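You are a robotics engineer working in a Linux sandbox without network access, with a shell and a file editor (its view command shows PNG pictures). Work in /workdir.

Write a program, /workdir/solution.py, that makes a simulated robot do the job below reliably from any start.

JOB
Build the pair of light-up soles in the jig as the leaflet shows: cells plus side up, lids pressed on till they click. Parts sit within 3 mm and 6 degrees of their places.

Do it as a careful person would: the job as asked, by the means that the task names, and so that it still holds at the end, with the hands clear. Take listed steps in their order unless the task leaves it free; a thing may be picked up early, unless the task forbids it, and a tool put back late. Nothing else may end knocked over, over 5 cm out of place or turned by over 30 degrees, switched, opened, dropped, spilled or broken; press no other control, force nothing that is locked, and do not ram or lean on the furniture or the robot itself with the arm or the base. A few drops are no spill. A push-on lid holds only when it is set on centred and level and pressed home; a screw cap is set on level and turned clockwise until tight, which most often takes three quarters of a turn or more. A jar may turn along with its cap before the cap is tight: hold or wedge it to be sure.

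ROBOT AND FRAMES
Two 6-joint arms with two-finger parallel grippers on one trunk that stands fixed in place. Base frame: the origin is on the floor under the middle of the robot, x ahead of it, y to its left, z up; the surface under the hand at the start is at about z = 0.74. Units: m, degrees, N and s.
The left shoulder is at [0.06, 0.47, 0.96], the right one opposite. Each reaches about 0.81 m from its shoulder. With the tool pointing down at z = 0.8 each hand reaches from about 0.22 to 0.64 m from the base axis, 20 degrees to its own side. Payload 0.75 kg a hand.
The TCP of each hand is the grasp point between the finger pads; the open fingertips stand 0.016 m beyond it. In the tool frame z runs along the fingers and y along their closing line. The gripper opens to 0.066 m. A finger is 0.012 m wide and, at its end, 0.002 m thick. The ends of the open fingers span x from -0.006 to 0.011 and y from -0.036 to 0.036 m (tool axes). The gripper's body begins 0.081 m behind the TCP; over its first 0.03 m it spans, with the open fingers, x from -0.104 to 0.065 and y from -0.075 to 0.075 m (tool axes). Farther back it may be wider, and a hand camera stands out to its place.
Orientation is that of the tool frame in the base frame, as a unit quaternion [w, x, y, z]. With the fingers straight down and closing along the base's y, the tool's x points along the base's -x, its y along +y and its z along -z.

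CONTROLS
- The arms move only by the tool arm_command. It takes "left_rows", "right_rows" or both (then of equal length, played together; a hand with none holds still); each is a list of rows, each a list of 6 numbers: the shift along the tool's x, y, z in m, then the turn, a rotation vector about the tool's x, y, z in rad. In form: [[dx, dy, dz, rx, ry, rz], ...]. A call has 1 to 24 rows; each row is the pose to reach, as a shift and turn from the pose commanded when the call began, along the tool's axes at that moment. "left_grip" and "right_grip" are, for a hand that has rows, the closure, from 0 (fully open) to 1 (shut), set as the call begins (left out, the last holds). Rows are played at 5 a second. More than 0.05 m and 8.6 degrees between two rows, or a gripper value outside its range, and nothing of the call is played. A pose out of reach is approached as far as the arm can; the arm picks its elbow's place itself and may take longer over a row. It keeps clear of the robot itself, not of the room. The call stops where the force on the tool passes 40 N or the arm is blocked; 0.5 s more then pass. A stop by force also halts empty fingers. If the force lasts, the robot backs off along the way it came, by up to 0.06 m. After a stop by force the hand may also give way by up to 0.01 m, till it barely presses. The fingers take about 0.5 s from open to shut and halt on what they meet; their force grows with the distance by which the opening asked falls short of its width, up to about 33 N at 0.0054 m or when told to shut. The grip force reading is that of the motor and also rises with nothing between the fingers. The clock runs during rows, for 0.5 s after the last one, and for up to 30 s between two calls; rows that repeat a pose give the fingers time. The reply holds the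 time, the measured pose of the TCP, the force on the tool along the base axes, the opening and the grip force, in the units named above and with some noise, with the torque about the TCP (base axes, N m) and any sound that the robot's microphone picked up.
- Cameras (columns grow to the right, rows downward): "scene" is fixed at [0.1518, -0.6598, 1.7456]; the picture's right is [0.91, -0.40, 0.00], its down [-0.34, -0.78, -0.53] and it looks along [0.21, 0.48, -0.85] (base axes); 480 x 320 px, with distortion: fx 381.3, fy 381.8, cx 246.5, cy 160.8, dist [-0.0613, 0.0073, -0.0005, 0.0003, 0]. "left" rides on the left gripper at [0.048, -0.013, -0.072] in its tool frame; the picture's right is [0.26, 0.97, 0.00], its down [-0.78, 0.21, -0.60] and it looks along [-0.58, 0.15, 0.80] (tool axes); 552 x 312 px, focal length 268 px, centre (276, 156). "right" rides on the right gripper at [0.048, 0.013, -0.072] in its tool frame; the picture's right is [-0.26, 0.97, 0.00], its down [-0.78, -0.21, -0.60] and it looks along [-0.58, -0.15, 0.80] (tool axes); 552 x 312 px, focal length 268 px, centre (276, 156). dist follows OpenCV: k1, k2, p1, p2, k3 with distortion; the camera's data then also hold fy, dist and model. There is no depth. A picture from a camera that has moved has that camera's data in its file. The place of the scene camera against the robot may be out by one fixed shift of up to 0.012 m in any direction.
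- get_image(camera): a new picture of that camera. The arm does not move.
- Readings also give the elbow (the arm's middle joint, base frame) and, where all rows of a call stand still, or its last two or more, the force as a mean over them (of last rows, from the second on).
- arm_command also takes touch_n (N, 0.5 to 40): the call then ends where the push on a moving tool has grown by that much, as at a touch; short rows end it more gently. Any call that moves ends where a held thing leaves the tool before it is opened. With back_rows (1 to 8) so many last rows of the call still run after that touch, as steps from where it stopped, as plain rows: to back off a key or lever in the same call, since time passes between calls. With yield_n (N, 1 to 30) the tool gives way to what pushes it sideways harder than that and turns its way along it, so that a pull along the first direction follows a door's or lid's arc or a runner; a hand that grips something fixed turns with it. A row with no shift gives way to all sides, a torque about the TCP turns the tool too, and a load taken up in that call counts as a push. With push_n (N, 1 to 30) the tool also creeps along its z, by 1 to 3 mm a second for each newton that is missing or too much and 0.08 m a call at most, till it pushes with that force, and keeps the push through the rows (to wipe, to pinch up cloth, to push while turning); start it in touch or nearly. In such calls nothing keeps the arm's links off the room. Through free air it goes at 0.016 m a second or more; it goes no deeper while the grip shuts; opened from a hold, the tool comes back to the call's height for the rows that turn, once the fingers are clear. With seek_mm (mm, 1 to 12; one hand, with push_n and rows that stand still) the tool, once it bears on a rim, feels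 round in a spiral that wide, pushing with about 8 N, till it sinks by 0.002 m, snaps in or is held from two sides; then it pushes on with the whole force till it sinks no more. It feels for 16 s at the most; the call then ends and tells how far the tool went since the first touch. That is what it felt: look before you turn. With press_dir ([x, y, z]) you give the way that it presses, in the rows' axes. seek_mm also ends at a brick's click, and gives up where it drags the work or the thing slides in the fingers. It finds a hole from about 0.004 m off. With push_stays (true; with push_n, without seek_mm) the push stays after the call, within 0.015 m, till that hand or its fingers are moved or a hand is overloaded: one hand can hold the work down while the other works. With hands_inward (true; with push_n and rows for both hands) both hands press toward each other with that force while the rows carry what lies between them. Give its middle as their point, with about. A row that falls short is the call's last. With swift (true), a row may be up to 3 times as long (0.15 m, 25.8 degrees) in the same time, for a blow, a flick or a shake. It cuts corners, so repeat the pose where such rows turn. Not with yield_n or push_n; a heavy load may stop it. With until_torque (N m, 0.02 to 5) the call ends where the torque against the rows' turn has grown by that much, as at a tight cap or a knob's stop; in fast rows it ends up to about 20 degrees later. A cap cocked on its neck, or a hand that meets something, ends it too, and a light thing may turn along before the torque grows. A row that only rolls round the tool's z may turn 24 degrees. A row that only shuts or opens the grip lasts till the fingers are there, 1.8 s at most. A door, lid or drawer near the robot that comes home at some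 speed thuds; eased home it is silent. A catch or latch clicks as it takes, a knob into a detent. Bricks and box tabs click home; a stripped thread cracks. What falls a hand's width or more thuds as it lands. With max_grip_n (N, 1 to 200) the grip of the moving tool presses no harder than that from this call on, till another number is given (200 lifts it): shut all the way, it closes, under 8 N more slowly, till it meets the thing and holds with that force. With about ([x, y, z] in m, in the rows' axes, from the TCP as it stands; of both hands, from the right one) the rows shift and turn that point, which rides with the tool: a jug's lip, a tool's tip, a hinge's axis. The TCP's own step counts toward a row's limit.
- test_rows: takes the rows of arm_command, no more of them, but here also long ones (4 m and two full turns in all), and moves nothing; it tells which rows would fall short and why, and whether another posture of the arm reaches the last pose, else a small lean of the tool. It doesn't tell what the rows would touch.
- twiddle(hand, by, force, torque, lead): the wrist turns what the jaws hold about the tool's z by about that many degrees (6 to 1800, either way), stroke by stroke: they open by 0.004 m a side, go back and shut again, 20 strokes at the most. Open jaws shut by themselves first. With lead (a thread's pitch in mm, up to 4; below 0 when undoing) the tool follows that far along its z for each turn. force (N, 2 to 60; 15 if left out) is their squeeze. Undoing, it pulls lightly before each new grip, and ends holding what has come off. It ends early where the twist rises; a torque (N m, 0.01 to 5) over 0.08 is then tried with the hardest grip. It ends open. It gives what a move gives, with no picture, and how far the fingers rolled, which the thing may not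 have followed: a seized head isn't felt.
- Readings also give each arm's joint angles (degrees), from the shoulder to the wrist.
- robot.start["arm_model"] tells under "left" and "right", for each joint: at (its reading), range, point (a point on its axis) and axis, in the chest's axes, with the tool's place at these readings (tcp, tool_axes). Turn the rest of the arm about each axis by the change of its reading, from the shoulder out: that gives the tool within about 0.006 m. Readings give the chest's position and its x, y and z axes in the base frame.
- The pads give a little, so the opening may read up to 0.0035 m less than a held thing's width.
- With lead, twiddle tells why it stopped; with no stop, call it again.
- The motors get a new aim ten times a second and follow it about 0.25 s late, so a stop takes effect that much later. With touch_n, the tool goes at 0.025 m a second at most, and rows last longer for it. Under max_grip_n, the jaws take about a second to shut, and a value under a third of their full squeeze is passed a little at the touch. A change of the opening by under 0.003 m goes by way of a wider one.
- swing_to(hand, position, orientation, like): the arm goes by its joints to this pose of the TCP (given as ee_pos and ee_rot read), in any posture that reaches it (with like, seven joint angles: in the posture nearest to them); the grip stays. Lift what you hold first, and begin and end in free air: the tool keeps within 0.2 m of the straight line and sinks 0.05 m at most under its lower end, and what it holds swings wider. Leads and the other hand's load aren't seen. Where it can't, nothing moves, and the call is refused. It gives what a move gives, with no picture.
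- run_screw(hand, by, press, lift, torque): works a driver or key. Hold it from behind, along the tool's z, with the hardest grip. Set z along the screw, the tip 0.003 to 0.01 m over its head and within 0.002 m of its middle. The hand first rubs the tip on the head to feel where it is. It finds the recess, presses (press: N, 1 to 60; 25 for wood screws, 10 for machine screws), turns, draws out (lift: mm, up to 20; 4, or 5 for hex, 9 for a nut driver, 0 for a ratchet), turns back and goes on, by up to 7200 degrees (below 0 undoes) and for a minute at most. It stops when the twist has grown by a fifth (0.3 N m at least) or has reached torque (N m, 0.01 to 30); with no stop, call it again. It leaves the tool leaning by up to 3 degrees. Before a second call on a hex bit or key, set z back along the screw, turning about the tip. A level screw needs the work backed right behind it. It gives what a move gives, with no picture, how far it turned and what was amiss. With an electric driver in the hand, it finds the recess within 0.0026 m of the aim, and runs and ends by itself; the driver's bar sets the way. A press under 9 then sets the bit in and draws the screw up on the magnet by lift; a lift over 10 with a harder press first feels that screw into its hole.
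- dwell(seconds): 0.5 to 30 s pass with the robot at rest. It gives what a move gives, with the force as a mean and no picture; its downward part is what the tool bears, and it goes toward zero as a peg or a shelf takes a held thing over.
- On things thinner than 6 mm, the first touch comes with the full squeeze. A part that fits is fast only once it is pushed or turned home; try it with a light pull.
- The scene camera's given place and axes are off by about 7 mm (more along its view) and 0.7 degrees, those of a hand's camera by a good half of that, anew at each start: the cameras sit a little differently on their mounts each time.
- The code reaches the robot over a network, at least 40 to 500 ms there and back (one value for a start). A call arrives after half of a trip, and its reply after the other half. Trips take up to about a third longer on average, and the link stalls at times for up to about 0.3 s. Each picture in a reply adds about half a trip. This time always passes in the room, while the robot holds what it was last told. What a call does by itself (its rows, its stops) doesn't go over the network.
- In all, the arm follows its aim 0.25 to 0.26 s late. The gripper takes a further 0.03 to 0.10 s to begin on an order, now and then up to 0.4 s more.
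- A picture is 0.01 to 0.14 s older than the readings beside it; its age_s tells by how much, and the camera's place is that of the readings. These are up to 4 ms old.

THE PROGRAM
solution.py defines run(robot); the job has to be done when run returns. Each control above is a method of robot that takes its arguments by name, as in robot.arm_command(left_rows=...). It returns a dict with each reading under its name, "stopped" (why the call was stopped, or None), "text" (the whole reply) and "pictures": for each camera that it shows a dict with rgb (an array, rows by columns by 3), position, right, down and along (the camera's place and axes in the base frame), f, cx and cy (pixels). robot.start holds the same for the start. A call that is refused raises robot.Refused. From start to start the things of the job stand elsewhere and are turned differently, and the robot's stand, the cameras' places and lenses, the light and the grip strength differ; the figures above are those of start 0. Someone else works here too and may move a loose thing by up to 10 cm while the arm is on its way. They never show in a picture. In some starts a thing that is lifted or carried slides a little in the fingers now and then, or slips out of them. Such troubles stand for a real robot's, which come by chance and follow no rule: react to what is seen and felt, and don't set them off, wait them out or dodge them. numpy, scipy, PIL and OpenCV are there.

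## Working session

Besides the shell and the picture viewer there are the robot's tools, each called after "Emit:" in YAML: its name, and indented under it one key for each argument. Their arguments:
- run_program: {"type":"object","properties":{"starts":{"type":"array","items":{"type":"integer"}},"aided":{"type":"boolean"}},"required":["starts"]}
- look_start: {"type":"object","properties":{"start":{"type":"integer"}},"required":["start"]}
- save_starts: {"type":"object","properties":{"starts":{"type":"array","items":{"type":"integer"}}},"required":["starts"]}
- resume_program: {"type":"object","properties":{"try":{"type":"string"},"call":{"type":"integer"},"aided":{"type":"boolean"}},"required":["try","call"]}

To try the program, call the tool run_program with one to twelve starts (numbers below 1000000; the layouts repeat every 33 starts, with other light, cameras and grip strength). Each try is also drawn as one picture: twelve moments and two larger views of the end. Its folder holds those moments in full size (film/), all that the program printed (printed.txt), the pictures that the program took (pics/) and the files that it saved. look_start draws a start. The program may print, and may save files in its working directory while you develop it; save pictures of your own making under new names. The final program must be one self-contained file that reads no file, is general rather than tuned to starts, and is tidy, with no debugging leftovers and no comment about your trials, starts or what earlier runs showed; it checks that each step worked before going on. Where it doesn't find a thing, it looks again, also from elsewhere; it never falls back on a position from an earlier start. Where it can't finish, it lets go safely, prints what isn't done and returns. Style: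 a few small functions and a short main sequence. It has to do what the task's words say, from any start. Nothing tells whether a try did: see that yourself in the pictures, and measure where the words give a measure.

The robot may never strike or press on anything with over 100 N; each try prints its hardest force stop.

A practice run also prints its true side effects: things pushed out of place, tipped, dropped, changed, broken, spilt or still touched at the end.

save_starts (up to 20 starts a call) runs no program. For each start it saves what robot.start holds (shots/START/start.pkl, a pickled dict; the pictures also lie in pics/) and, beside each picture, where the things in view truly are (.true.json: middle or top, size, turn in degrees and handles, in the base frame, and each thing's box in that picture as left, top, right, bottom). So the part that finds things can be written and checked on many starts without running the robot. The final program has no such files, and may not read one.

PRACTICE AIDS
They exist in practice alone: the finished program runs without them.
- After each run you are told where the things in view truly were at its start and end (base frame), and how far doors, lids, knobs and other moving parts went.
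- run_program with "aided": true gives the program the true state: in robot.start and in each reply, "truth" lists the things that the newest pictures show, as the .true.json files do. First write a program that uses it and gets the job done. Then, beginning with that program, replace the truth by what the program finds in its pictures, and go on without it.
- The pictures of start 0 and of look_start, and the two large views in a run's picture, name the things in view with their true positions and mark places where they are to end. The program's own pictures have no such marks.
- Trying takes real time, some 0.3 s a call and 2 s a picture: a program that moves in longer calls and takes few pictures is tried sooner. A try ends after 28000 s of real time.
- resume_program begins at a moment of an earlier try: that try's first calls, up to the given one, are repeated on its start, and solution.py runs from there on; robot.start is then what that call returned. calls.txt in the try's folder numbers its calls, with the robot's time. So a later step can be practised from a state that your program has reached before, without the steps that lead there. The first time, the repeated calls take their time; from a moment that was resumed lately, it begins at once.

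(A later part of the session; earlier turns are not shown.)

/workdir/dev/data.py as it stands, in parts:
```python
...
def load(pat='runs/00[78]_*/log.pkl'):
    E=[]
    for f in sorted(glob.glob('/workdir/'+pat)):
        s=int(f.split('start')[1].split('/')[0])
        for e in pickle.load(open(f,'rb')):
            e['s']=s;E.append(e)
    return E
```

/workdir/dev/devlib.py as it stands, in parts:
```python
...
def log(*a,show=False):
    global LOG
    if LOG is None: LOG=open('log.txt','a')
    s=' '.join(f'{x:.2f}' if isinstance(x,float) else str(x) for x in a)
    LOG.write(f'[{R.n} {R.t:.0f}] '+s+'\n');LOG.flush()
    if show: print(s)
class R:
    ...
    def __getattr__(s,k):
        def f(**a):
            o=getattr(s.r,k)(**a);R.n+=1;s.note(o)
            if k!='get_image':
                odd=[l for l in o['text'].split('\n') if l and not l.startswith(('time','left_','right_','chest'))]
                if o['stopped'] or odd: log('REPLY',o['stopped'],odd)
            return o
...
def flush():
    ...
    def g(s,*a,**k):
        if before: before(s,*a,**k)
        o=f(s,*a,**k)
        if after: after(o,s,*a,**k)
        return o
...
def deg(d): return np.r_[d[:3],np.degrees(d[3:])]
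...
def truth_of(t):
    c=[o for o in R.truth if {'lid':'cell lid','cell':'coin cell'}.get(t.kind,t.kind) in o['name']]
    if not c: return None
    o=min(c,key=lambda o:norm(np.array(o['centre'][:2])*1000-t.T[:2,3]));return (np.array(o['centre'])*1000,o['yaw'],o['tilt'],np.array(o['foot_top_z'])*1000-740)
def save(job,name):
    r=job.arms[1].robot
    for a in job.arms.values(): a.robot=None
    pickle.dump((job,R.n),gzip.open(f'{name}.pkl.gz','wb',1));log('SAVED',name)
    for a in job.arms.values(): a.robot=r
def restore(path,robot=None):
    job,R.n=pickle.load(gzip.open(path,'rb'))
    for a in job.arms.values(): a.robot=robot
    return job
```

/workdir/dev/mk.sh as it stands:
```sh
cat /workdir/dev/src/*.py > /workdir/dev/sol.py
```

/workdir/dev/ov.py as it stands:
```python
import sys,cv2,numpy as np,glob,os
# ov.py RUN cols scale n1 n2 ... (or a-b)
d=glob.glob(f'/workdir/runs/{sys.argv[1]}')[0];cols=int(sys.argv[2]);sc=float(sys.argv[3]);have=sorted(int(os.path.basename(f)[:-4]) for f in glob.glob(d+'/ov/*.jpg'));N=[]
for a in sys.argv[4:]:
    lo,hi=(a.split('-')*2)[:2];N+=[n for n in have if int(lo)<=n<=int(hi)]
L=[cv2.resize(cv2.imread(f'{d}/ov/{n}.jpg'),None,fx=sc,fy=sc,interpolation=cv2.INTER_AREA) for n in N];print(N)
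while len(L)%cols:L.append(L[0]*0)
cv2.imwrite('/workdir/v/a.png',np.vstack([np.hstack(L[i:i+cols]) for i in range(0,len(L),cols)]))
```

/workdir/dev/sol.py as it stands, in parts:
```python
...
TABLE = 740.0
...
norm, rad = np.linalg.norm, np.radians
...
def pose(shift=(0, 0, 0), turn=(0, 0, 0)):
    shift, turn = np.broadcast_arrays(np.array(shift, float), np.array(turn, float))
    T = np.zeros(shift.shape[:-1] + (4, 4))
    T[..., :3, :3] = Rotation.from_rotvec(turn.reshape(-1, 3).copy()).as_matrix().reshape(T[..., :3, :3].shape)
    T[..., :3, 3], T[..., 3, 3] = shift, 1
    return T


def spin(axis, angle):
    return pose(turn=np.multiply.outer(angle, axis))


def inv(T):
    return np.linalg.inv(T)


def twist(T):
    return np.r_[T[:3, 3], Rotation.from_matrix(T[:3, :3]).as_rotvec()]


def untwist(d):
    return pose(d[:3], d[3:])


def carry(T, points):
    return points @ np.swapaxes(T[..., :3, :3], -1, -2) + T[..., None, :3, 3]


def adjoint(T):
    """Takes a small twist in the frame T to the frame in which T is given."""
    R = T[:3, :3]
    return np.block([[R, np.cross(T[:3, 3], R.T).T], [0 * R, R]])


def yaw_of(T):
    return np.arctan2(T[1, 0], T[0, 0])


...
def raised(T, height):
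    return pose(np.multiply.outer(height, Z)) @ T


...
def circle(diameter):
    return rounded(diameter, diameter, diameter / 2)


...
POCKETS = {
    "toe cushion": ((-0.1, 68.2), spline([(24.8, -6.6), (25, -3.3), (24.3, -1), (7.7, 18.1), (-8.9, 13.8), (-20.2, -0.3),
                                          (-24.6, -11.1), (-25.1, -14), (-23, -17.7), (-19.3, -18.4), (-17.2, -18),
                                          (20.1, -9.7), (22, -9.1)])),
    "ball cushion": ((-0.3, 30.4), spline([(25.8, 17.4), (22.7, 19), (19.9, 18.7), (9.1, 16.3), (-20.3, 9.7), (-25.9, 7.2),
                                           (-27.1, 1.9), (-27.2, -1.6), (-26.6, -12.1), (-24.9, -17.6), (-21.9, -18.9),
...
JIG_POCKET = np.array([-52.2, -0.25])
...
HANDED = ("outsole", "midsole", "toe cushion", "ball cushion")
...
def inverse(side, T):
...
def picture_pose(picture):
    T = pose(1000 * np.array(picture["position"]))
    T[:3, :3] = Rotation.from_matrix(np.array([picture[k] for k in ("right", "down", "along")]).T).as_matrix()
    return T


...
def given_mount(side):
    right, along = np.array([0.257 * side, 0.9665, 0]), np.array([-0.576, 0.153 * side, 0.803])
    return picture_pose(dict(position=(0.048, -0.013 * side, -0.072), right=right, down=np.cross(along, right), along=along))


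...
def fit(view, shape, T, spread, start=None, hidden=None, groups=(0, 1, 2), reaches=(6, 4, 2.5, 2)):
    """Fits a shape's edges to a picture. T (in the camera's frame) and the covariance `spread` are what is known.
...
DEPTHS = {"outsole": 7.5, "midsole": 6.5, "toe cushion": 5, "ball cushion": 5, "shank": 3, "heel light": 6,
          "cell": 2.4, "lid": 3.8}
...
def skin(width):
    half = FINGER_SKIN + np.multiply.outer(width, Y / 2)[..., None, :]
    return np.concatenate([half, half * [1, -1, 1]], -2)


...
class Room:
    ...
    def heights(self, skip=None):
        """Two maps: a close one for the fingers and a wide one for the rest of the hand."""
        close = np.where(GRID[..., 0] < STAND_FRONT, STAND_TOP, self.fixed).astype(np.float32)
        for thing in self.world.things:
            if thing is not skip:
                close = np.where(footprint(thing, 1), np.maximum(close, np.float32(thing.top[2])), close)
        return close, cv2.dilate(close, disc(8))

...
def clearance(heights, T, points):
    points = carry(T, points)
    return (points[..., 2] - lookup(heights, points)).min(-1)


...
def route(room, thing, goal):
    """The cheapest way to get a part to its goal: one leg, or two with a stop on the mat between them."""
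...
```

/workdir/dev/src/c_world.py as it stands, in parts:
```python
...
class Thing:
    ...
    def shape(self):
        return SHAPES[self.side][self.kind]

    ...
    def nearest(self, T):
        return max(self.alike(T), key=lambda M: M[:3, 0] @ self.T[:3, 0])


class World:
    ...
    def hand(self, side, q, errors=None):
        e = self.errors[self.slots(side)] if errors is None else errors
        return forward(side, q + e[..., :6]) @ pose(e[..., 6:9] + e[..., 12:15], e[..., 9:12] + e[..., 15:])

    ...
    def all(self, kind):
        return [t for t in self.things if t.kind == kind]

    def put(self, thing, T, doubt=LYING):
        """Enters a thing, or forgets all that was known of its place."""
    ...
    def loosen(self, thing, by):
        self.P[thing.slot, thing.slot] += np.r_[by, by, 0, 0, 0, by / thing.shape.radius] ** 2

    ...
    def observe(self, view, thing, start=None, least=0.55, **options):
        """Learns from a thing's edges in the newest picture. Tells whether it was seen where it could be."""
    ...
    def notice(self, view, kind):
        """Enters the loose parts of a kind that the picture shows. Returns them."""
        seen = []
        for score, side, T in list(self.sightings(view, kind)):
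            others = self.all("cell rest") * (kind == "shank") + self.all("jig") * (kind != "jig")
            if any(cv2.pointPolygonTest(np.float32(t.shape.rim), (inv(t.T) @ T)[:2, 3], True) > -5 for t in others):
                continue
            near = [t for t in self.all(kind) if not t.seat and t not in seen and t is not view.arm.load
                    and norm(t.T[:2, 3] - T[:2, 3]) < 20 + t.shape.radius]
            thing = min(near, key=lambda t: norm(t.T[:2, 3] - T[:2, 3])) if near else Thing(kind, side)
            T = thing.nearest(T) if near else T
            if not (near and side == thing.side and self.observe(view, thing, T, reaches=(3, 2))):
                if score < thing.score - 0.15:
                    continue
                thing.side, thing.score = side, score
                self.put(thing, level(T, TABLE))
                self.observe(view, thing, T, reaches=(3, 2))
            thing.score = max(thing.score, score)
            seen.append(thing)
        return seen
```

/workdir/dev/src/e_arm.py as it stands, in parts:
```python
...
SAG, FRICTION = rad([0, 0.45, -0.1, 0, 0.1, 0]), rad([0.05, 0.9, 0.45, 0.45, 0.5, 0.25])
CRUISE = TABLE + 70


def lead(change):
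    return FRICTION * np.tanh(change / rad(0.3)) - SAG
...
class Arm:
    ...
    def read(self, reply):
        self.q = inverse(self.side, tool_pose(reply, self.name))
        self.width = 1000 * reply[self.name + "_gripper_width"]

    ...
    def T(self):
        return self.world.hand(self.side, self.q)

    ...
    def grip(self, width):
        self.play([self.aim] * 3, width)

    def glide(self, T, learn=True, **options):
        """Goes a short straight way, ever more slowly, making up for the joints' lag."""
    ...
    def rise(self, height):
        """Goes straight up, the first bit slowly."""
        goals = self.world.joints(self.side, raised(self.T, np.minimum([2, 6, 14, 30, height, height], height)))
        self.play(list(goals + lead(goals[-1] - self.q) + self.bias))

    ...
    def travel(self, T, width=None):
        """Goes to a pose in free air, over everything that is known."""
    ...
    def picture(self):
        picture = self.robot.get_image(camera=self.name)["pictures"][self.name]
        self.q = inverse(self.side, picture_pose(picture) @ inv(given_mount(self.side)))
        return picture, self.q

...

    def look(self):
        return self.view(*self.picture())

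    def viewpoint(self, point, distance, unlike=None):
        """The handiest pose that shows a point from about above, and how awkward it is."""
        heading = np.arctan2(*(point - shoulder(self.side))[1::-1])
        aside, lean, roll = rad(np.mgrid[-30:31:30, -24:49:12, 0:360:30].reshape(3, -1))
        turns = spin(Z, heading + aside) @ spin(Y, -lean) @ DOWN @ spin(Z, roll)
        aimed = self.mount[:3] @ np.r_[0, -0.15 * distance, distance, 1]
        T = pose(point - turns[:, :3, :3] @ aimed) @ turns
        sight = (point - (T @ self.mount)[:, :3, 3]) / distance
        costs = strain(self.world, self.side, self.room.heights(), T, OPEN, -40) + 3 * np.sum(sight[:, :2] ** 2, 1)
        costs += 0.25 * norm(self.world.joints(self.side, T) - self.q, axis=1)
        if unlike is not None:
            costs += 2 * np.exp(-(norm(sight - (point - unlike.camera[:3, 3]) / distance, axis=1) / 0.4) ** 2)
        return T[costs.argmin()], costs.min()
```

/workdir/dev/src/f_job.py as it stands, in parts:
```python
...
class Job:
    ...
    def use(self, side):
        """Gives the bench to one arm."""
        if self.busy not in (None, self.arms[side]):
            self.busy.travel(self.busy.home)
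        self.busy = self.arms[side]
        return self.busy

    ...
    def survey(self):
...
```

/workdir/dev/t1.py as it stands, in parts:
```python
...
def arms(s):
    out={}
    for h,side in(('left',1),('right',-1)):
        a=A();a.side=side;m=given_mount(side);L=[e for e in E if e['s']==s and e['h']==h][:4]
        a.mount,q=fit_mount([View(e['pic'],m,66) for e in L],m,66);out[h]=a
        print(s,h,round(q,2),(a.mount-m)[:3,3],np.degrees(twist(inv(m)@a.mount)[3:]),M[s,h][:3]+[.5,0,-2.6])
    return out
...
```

```bash
cd /workdir && cat runs/012_start0/log.txt; python3 dev/ov.py 012_start0 4 0.42 0-60
```

```text
[1 3] REPLY None ["right joints allow a turn about the tool's z of: [170.0, -170.0]"]
[1 3] travel right [ 320. -470.  930.] err [-0.8  1.   3.6  0.6 -1.1 -0. ]
[2 6] REPLY None ["left joints allow a turn about the tool's z of: [170.0, -170.0]"]
[2 6] travel left [320. 470. 930.] err [-1.7 -0.4 -1.1 -1.  -0.8  0.1]
[3 8] REPLY None ["left joints allow a turn about the tool's z of: [150.0, -190.0]"]
[3 8] travel left [298.4 479.2 955.4] err [-3.5  0.6 -2.6 -0.8  0.3 -0.1]
[5 11] REPLY None ["left joints allow a turn about the tool's z of: [160.0, -180.0]"]
[5 11] travel left [301.9 294.5 955.3] err [-3.4 -2.2  1.9 -0.6  0.5  0.2]
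[7 13] REPLY None ["left joints allow a turn about the tool's z of: [170.0, -170.0]"]
[7 13] travel left [262.5  95.3 950.1] err [-0.6 -0.3 -1.3 -0.1 -0.6  0.2]
[9 17] REPLY None ["left joints allow a turn about the tool's z of: [250.0, -90.0]"]
[10 19] REPLY None ["left joints allow a turn about the tool's z of: [280.0, -60.0]"]
[10 19] travel left [426.5  22.9 955.3] err [-0.5 -2.  -0.4 -0.4  0.2  0.4]
[12 22] REPLY None ["left joints allow a turn about the tool's z of: [300.0, -40.0]"]
[12 22] travel left [491.  281.1 955.4] err [-0.8 -0.9  3.1 -1.3 -0.4  0.5]
[14 25] REPLY None ["left joints allow a turn about the tool's z of: [300.0, -40.0]"]
[14 25] travel left [492.1 530.5 955.4] err [-1.5  0.2 -0.2 -0.3 -0.5 -0. ]
[16 28] REPLY None ["left joints allow a turn about the tool's z of: [230.0, -110.0]"]
[16 28] travel left [562.8 517.1 937.6] err [-1.3 -2.  -5.4 -1.1  0.4  0.4]
[18 32] REPLY None ["left joints allow a turn about the tool's z of: [310.0, -40.0]"]
[18 32] travel left [570.6 236.2 936.8] err [-1.8 -1.6 -1.9 -0.6  0.3  0.1]
[20 36] REPLY None ["left joints allow a turn about the tool's z of: [330.0, -20.0]"]
[20 36] travel left [571.1  84.2 951. ] err [-2.4  0.5 -3.  -0.1  0.6  0.1]
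[22 47] REPLY None ["left joints allow a turn about the tool's z of: [210.0, -130.0]"]
[23 49] REPLY None ["left joints allow a turn about the tool's z of: [170.0, -180.0]"]
[23 49] travel left [320. 470. 930.] err [-0.6 -2.9 -3.7 -1.  -0.2  0.1]
[24 51] REPLY None ["right joints allow a turn about the tool's z of: [190.0, -150.0]"]
[24 51] travel right [ 298.4 -479.2  955.4] err [ 0.3 -0.4 -0.1  0.5  0.2 -0. ]
[26 54] REPLY None ["right joints allow a turn about the tool's z of: [180.0, -160.0]"]
[26 54] travel right [ 301.9 -294.5  955.3] err [-0.6  0.8 -0.3  0.2  0.4 -0.3]
[28 57] REPLY None ["right joints allow a turn about the tool's z of: [170.0, -170.0]"]
[28 57] travel right [262.5 -95.3 950.1] err [ 2.   1.2 -4.5 -0.4 -0.7 -0.1]
[30 61] REPLY None ["right joints allow a turn about the tool's z of: [90.0, -250.0]"]
[31 63] REPLY None ["right joints allow a turn about the tool's z of: [60.0, -290.0]"]
[31 63] travel right [426.5 -22.9 955.3] err [ 2.   1.8 -0.4  0.5  0.  -0.5]
[33 66] REPLY None ["right joints allow a turn about the tool's z of: [40.0, -300.0]"]
[33 66] travel right [ 491.  -281.1  955.4] err [-0.3  1.2  2.   0.7 -0.3 -0.6]
[35 69] REPLY None ["right joints allow a turn about the tool's z of: [40.0, -300.0]"]
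[35 69] travel right [ 492.1 -530.5  955.4] err [-1.1  0.5 -1.9  0.6 -0.4 -0.1]
[37 72] REPLY None ["right joints allow a turn about the tool's z of: [110.0, -230.0]"]
[37 72] travel right [ 562.8 -517.1  937.6] err [-2.   2.6 -3.3  1.   0.4 -0.3]
[39 76] REPLY None ["right joints allow a turn about the tool's z of: [40.0, -310.0]"]
[39 76] travel right [ 570.6 -236.2  936.8] err [-0.1  0.9  2.7  0.1 -0.  -0.2]
[41 80] REPLY None ["right joints allow a turn about the tool's z of: [20.0, -330.0]"]
[41 80] travel right [571.1 -84.2 951. ] err [-3.4  1.8 -1.9 -0.1  0.6  0.1]
[42 80] jig 1 [385.  -24.4 739.9] -90.08 0.98 [0.5 0.6]
[42 80] outsole 1 [465.1 182.3 740.1] -89.88 0.99 [0.5 0.6]
[42 80] cell rest 1 [403.9 411.1 740. ] 166.68 0.95 [0.8 0.5]
[42 80] midsole -1 [510.9 298.7 740. ] -83.95 0.98 [0.6 0.6]
[42 80] lid 1 [278.7 415.  740. ] 151.00 0.96 [0.7 0.5]
[42 80] heel light 1 [593.9 402.9 740. ] 113.58 0.96 [0.8 0.7]
[42 80] lid 1 [570.8 -94.7 740. ] 1.76 0.99 [0.7 0.7]
[42 80] outsole -1 [ 402.  -228.9  739.9] 100.75 0.98 [0.4 0.7]
[42 80] shank 1 [316.5 162.7 740. ] 166.75 0.90 [0.6 0.5]
[42 80] heel light 1 [ 362.6 -332.3  740. ] 153.46 0.89 [0.7 0.7]
[42 80] jig 1 [384.9 -24.4 739.9] -90.12 0.97 [0.5 0.6]
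[42 80] toe cushion -1 [194.8 113.2 740. ] -46.53 1.87 [0.8 0.6]
[42 80] toe cushion 1 [ 272.  -358.4  740. ] 76.33 1.95 [0.5 0.7]
[42 80] cell rest 1 [ 567.9 -367.6  740. ] 164.44 0.97 [0.8 0.7]
[42 80] midsole 1 [ 500.6 -494.2  740.1] -65.60 0.98 [0.5 0.8]
[42 80] ball cushion 1 [268.7 222.3 740. ] -178.38 1.93 [0.9 0.7]
[42 80] ball cushion -1 [ 253.4 -223.   740. ] 127.83 1.90 [0.6 0.6]
[42 80] shank 1 [ 197.  -286.3  740. ] -71.11 0.93 [0.5 1.2]
[42 80] SAVED survey
[43 89] REPLY None ["right joints allow a turn about the tool's z of: [130.0, -210.0]"]
[44 91] REPLY None ["right joints allow a turn about the tool's z of: [170.0, -170.0]"]
[44 91] travel right [ 320. -470.  930.] err [-2.3  5.2  2.7  1.  -0.5 -0.1]
[45 95] REPLY None ["left joints allow a turn about the tool's z of: [90.0, -250.0]"]
[46 98] REPLY None ["left joints allow a turn about the tool's z of: [20.0, -320.0]"]
[47 99] REPLY None ["left joints allow a turn about the tool's z of: [0.0, -340.0]"]
[47 99] travel left [300. 250. 800.] err [-1.5 -2.   1.7 -0.6  0.2  0.2]
[49 102] REPLY None ["left joints allow a turn about the tool's z of: [0.0, -340.0]"]
[50 104] REPLY None ["left joints allow a turn about the tool's z of: [10.0, -330.0]"]
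[50 104] travel left [300. 250. 900.] err [ 1.9 -0.4  3.2 -0.9 -0.9  0.1]
[4, 6, 8, 11, 13, 15, 17, 19, 21, 25, 27, 29, 32, 34, 36, 38, 40, 42, 48, 51]
```

View /workdir/v/a.png

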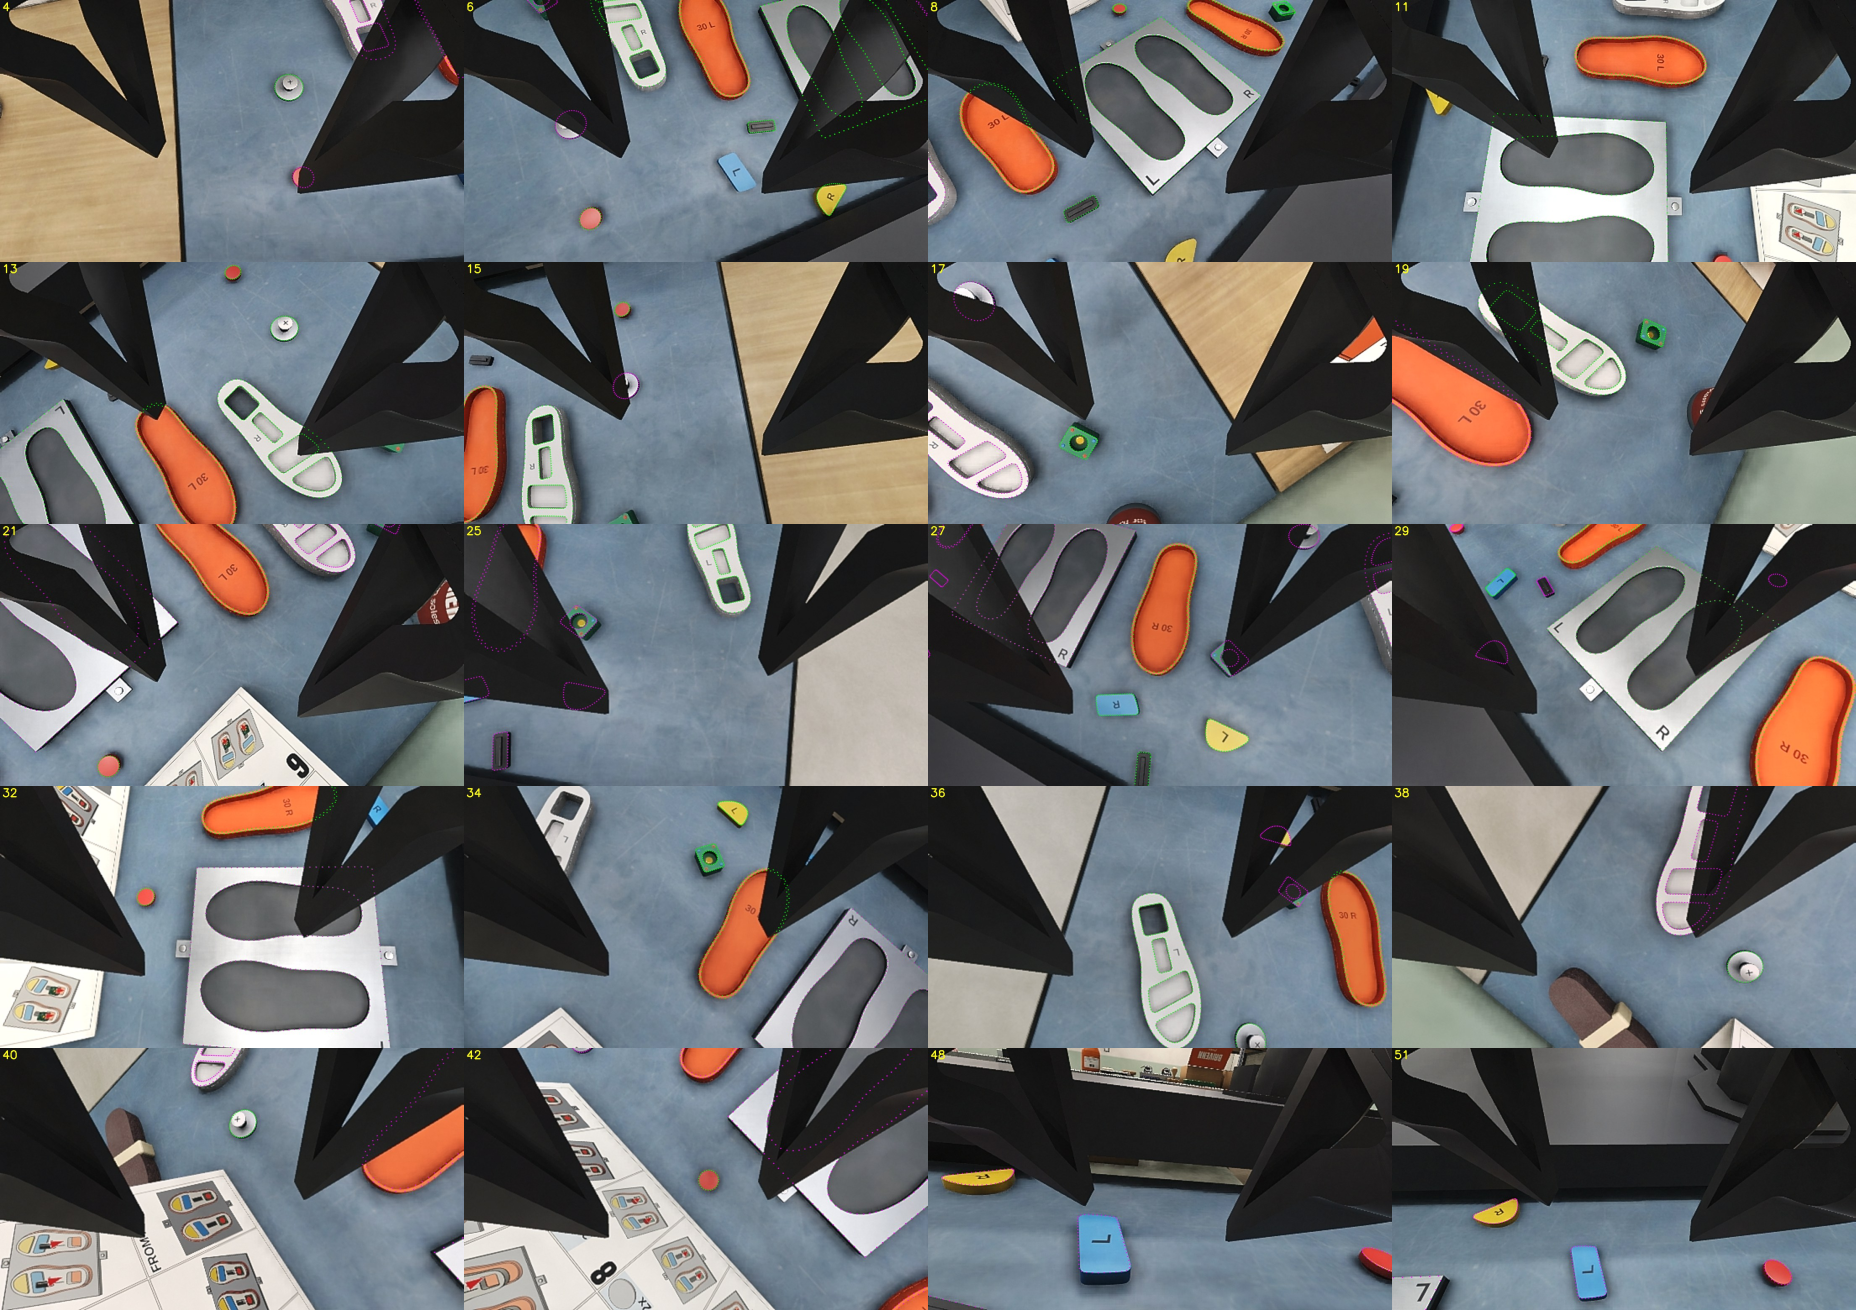

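```bash
cd /workdir && python3 - <<'EOF'
p='dev/src/c_world.py';s=open(p).read()
s=s.replace("if not t.seat and t not in seen and t is not view.arm.load","if not t.seat and t is not view.arm.load")
s=s.replace("            T = thing.nearest(T) if near else T\n","            if thing in seen:\n                continue\n            T = thing.nearest(T) if near else T\n")
open(p,'w').write(s)
p='dev/devlib.py';s=open(p).read()
s=s.replace("'chest'))]","'chest')) and 'joints allow' not in l]")
open(p,'w').write(s)
p='dev/src/e_arm.py';s=open(p).read()
s=s.replace('''    def look(self):
        return self.view(*self.picture())
''','''    def look(self):
        view = self.view(*self.picture())
        if self.load:
            self.follow(view)
        return view

    def follow(self, view):
        """Finds how the load sits in the fingers now."""
        about = adjoint(inv(self.grasped) @ pose(13 * Z))
        for scale, reaches in ((1, (4, 2.5, 2)), (6, (14, 10, 6, 4, 2.5, 2))):
            spread = about @ np.diag((scale * SLIP) ** 2) @ about.T
            d, _, share, count = fit(view, self.load.shape, inv(self.mount) @ self.grasped, spread, reaches=reaches)
            log('follow', scale, share, count, deg(inv(about) @ d))
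            if share > 0.6:
                self.hold = self.grasped @ untwist(d)
                return True
        return False
''').replace("CRUISE = TABLE + 70\n","CRUISE = TABLE + 70\nSLIP = np.r_[0.3, 0.2, 0.3, rad([0.8, 1.5, 0.5])]\nlog = print\n")
open(p,'w').write(s)
open('dev/devlib.py','a').write("sol.log=log\n")
EOF
cat >> dev/src/f_job.py <<'EOF'

    def seat_for(self, kind, side):
        """The thing that a part goes into, and the part's pose in its frame."""
        def fitted(kind):
            return next(t for t in self.world.all(kind) if t.seat and t.side == side)

        if kind == "outsole":
            return self.jig, pose((*JIG_POCKET * [side, 1], 9.8))
        if kind == "midsole":
            return fitted("outsole"), pose(4.2 * Z)
        if kind in POCKETS:
            return fitted("midsole"), pose((*np.multiply(POCKETS[kind][0], [side, 1]), 12.5 * (kind != "heel light")))
        return fitted("heel light"), pose({"cell": 8.8, "lid": 12}[kind] * Z)
EOF
cat > dev/exp1.py <<'EOF'
from devlib import *
def pick(job,arm,thing,g):
    w=job.world
    arm.travel(raised(thing.T@g.T,60),g.opening)
    for h in (32,DEPTHS[thing.kind]+6):
        log('obs',w.observe(arm.look(),thing));arm.glide(raised(thing.T@g.T,h))
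    log('obs',w.observe(arm.look(),thing));arm.glide(thing.T@g.T)
    arm.grip(0);w.loosen(thing,2);v=arm.look();log('width',arm.width,g.width,'obs',w.observe(v,thing),truth_of(thing))
    arm.load=thing;arm.hold=arm.grasped=inv(v.hand)@thing.T;log('hold',deg(twist(inv(g.T)@inv(arm.hold))))
    arm.rise(50);arm.look();log('lifted',truth_of(thing))
def off(arm,G): return deg(twist(inv(G)@arm.T@arm.hold))
def place(job,arm,thing,seat,local,n=6):
    w=job.world;G=lambda h=0:raised(seat.T@local,h)
    depth=seat.shape.height-local[2,3]
    arm.travel(G(60)@inv(arm.hold))
    for h in (30,depth+8):
        log('seat',w.observe(arm.look(),seat));arm.glide(G(h)@inv(arm.hold))
    log('seat',w.observe(arm.look(),seat))
    tips=carry(G()@inv(arm.hold),skin(arm.width));lift=max(0,-clearance(job.room.heights(thing)[0],np.eye(4),tips));log('lift',lift,'depth',depth)
    for i in range(n):
        arm.glide(G(depth+1.5)@inv(arm.hold));a=off(arm,G())
        arm.glide(G(lift-2)@inv(arm.hold),learn=False);b=off(arm,G());w.observe(arm.look(),seat);c=off(arm,G())
        log('PECK',thing.kind,a,b,c,truth_of(thing))
        if i>=2 and c[2]<lift+1.2: break
        arm.rise(depth+14);w.observe(arm.look(),seat)
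    arm.grip(arm.width+7);thing.seat=seat;w.put(thing,G(),np.r_[.6,.6,.3,.003,.003,.6/thing.shape.radius]);arm.load=None
    log('released',truth_of(thing));arm.rise(60);v=arm.look();log('after',w.observe(v,seat),w.observe(v,thing),deg(twist(inv(G())@thing.T)),truth_of(thing),G()[:3,3],show=True)
def do(job,kind,side,n=6):
    w=job.world;seat,local=job.seat_for(kind,side)
    thing=max([t for t in w.all(kind) if not t.seat and(t.side==side or kind not in HANDED)],key=lambda t:t.T[1,3]*side);thing.side=side
    leg=route(job.room,thing,seat.T@local)[0];log(kind,side,leg.side,leg.last,leg.grasp.width,np.degrees(np.arcsin(leg.grasp.T[2,0])))
    arm=job.use(leg.side);pick(job,arm,thing,leg.grasp);place(job,arm,thing,seat,inv(seat.T)@leg.target if False else local@spin(Z,yaw_of(inv(seat.T@local)@leg.target)),n);flush()
EOF
cat > solution.py <<'EOF'
import sys; sys.path.insert(0,'/workdir/dev')
from exp1 import *
def run(robot):
    job=restore('/workdir/runs/012_start0/survey.pkl.gz',R(robot))
    job.world.things.remove(job.world.all('jig')[1])
    for kind in ('outsole','midsole'):
        for side in (1,-1): do(job,kind,side);save(job,f'{kind}{side}')
EOF
sh dev/mk.sh; python3 - <<'EOF'
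import sys;sys.path.insert(0,'dev')
from devlib import *
import json
job=restore('runs/012_start0/survey.pkl.gz');a=job.arms[1]
import glob
ims=[]
for f in sorted(glob.glob('runs/012_start0/pics/*left.json'))[-2:]:
    p=json.load(open(f));print(f,p.keys());q=inverse(1,picture_pose(p)@inv(given_mount(1)));C=job.world.hand(1,q)@a.mount
    im=cv2.convertScaleAbs(cv2.imread(f[:-4]+'png'),alpha=2.5)
    im=cv2.resize(im,None,fx=1.6,fy=1.6)
    for x,z,col in((170,833,(0,255,0)),(180,833,(0,0,255)),(170,780,(255,255,0))):
        P=carry(inv(C),np.array([(x,y,z) for y in range(0,501,10)],float));P=P[P[:,2]>10]
        for u in 1.6*(268*P[:,:2]/P[:,2:]+[276,156]): cv2.circle(im,tuple(u.astype(int)),1,col,-1)
    ims.append(im[::-1,::-1])
cv2.imwrite('v/b.png',np.hstack(ims))
EOF
```

```text
runs/012_start0/pics/061_left.json dict_keys(['position', 'right', 'down', 'along', 'f', 'cx', 'cy', 'age_s'])
runs/012_start0/pics/065_left.json dict_keys(['position', 'right', 'down', 'along', 'f', 'cx', 'cy', 'age_s'])
```

Emit:
resume_program:
  try: "012_start0"
  call: 42
  aided: true

```text
start 0: the program crashed; ended at 106 s after 14 calls; force stops 0; side effects: outsole left is still touched; picture: runs/013_start0/film.png
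truly, at the start (base frame, m): left outsole middle [0.465, 0.182, 0.747], turned -90.0 degrees; left midsole middle [0.501, -0.494, 0.749], turned -65.0 degrees; left ball cushion middle [0.269, 0.222, 0.744], turned -178.0 degrees; left toe cushion middle [0.273, -0.359, 0.744], turned 76.0 degrees; shank middle [0.317, 0.162, 0.744], turned 167.0 degrees; heel light middle [0.594, 0.402, 0.748], turned -67.0 degrees; coin cell middle [0.404, 0.41, 0.758], turned -89.0 degrees; right outsole middle [0.402, -0.23, 0.747], turned 101.0 degrees; right midsole middle [0.511, 0.298, 0.749], turned -84.0 degrees; right ball cushion middle [0.253, -0.224, 0.744], turned 128.0 degrees; right toe cushion middle [0.195, 0.112, 0.744], turned -46.0 degrees; shank middle [0.196, -0.287, 0.744], turned 109.0 degrees; heel light middle [0.363, -0.333, 0.748], turned -26.0 degrees; coin cell middle [0.568, -0.368, 0.758], turned -127.0 degrees; cell lid middle [0.279, 0.414, 0.745], turned -20.0 degrees; cell lid middle [0.571, -0.095, 0.745], turned -63.0 degrees
truly, at the end (base frame, m): left outsole middle [0.463, 0.183, 0.798], turned -88.0 degrees; left midsole middle [0.501, -0.494, 0.749], turned -65.0 degrees; left ball cushion middle [0.269, 0.222, 0.744], turned -178.0 degrees; left toe cushion middle [0.273, -0.359, 0.744], turned 76.0 degrees; shank middle [0.317, 0.162, 0.744], turned 167.0 degrees; heel light middle [0.594, 0.402, 0.748], turned -67.0 degrees; right outsole middle [0.402, -0.23, 0.747], turned 101.0 degrees; right midsole middle [0.511, 0.298, 0.749], turned -84.0 degrees; right ball cushion middle [0.253, -0.224, 0.744], turned 128.0 degrees; right toe cushion middle [0.195, 0.112, 0.744], turned -46.0 degrees; heel light middle [0.363, -0.333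, 0.748], turned -26.0 degrees; coin cell middle [0.568, -0.368, 0.758], turned -127.0 degrees; cell lid middle [0.279, 0.414, 0.745], turned -20.0 degrees; cell lid middle [0.571, -0.095, 0.745], turned -63.0 degrees; cell rest middle [0.404, 0.41, 0.748], turned -89.0 degrees; cell rest middle [0.568, -0.368, 0.748], turned -127.0 degrees
Traceback (most recent call last):
  File "solution.py", line 7, in run
    for side in (1,-1): do(job,kind,side);save(job,f'{kind}{side}')
                        ~~^^^^^^^^^^^^^^^
  File "/workdir/dev/exp1.py", line 32, in do
    arm=job.use(leg.side);pick(job,arm,thing,leg.grasp);place(job,arm,thing,seat,inv(seat.T)@leg.target if False else local@spin(Z,yaw_of(inv(seat.T@local)@leg.target)),n);flush()
                          ~~~~^^^^^^^^^^^^^^^^^^^^^^^^^
  File "/workdir/dev/exp1.py", line 10, in pick
    arm.rise(50);arm.look();log('lifted',truth_of(thing))
                 ~~~~~~~~^^
  File "/workdir/dev/sol.py", line 899, in look
    self.follow(view)
    ~~~~~~~~~~~^^^^^^
  File "/workdir/dev/sol.py", line 908, in follow
    log('follow', scale, share, count, deg(inv(about) @ d))
                                       ^^^
NameError: name 'deg' is not defined. Did you mean: 'Leg'?
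```

```bash
cd /workdir && cat runs/013_start0/log.txt; sed -i 's/^log = print$/log = print  #DEV/; s/deg(inv(about) @ d))$/deg(inv(about) @ d))  #DEV/' dev/src/e_arm.py; echo "sol.deg=deg;sol.truth_of=truth_of;sol.werr=werr" >> dev/devlib.py; echo 'grep -v "#DEV" /workdir/dev/sol.py > /workdir/dev/final.py' >> dev/mk.sh; sh dev/mk.sh
```

```text
[42 78] outsole 1 1 True 62.26 6.00
[44 84] travel right [ 320. -470.  930.] err [-2.   4.7  2.8  1.1 -0.4  0.1]
[46 91] travel left [424.1 182.5 822.3] err [ 1.9 -0.3  1.8 -0.5 -0.5 -0.2]
[47 91] obs True
[48 94] glide [424.1 182.6 794.3] err [ 0.3 -0.2 -0.2 -0.2 -0.1 -0.1]
[49 94] obs True
[50 98] glide [424.2 182.6 775.8] err [-0.4 -1.   0.5 -0.1  0.2 -0.1]
[51 98] obs True
[52 101] glide [424.2 182.5 762.3] err [ 0.9 -2.2  1.1 -0.3 -0.1 -0.2]
[54 103] width 61.80 62.26 obs True (array([466., 181., 747.]), -89.0, 0, array([ 0., 15.]))
[54 103] hold [ 0.4 -0.3 -0.4 -0.2  0.1  0.6]
```

Emit:
resume_program:
  try: "012_start0"
  call: 42
  aided: true

```text
start 0: the program ran to its end; ended at 454 s after 204 calls; force stops 0; side effects: none; picture: runs/014_start0/film.png
truly, at the start (base frame, m): left outsole middle [0.465, 0.182, 0.747], turned -90.0 degrees; left midsole middle [0.501, -0.494, 0.749], turned -65.0 degrees; left ball cushion middle [0.269, 0.222, 0.744], turned -178.0 degrees; left toe cushion middle [0.273, -0.359, 0.744], turned 76.0 degrees; shank middle [0.317, 0.162, 0.744], turned 167.0 degrees; heel light middle [0.594, 0.402, 0.748], turned -67.0 degrees; coin cell middle [0.404, 0.41, 0.758], turned -89.0 degrees; right outsole middle [0.402, -0.23, 0.747], turned 101.0 degrees; right midsole middle [0.511, 0.298, 0.749], turned -84.0 degrees; right ball cushion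 middle [0.253, -0.224, 0.744], turned 128.0 degrees; right toe cushion middle [0.195, 0.112, 0.744], turned -46.0 degrees; shank middle [0.196, -0.287, 0.744], turned 109.0 degrees; heel light middle [0.363, -0.333, 0.748], turned -26.0 degrees; coin cell middle [0.568, -0.368, 0.758], turned -127.0 degrees; cell lid middle [0.279, 0.414, 0.745], turned -20.0 degrees; cell lid middle [0.571, -0.095, 0.745], turned -63.0 degrees
truly, at the end (base frame, m): left outsole middle [0.386, 0.027, 0.755], turned -90.0 degrees; left midsole middle [0.389, 0.027, 0.766], turned -90.0 degrees; left ball cushion middle [0.269, 0.222, 0.744], turned -178.0 degrees; left toe cushion middle [0.273, -0.359, 0.744], turned 76.0 degrees; heel light middle [0.594, 0.402, 0.748], turned -67.0 degrees; right outsole middle [0.313, -0.04, 0.76], turned -96.0 degrees; right midsole middle [0.385, -0.086, 0.773], turned -89.0 degrees; right ball cushion middle [0.253, -0.224, 0.744], turned 128.0 degrees; right toe cushion middle [0.195, 0.112, 0.744], turned -46.0 degrees; shank middle [0.196, -0.287, 0.744], turned 109.0 degrees; heel light middle [0.363, -0.333, 0.748], turned -26.0 degrees; coin cell middle [0.568, -0.368, 0.758], turned -127.0 degrees; cell lid middle [0.571, -0.095, 0.745], turned -63.0 degrees; cell rest middle [0.568, -0.368, 0.748], turned -127.0 degrees; sole leaflet middle [0.717, -0.12, 0.873], turned -89.0 degrees
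after True True [-1.   0.8 -0.9  0.2  0.1 -0.2] (array([385.,  28., 755.]), -90.0, 0, array([ 8., 22.])) [384.5  27.5 749.8]
after True False [ 0. -0. -0. -0.  0. -0.] (array([313., -38., 760.]), -97.0, 0, array([13., 27.])) [384.3 -76.9 749.8]
after False True [0.4 0.5 0.1 0.1 0.  0.4] (array([389.,  27., 766.]), -90.0, 3, array([12., 41.])) [385.3  28.6 753.1]
after False False [ 0.  0.  0. -0.  0. -0.] (array([385., -86., 773.]), -89.0, 21, array([ 2., 64.])) [384.3 -76.9 754. ]
```

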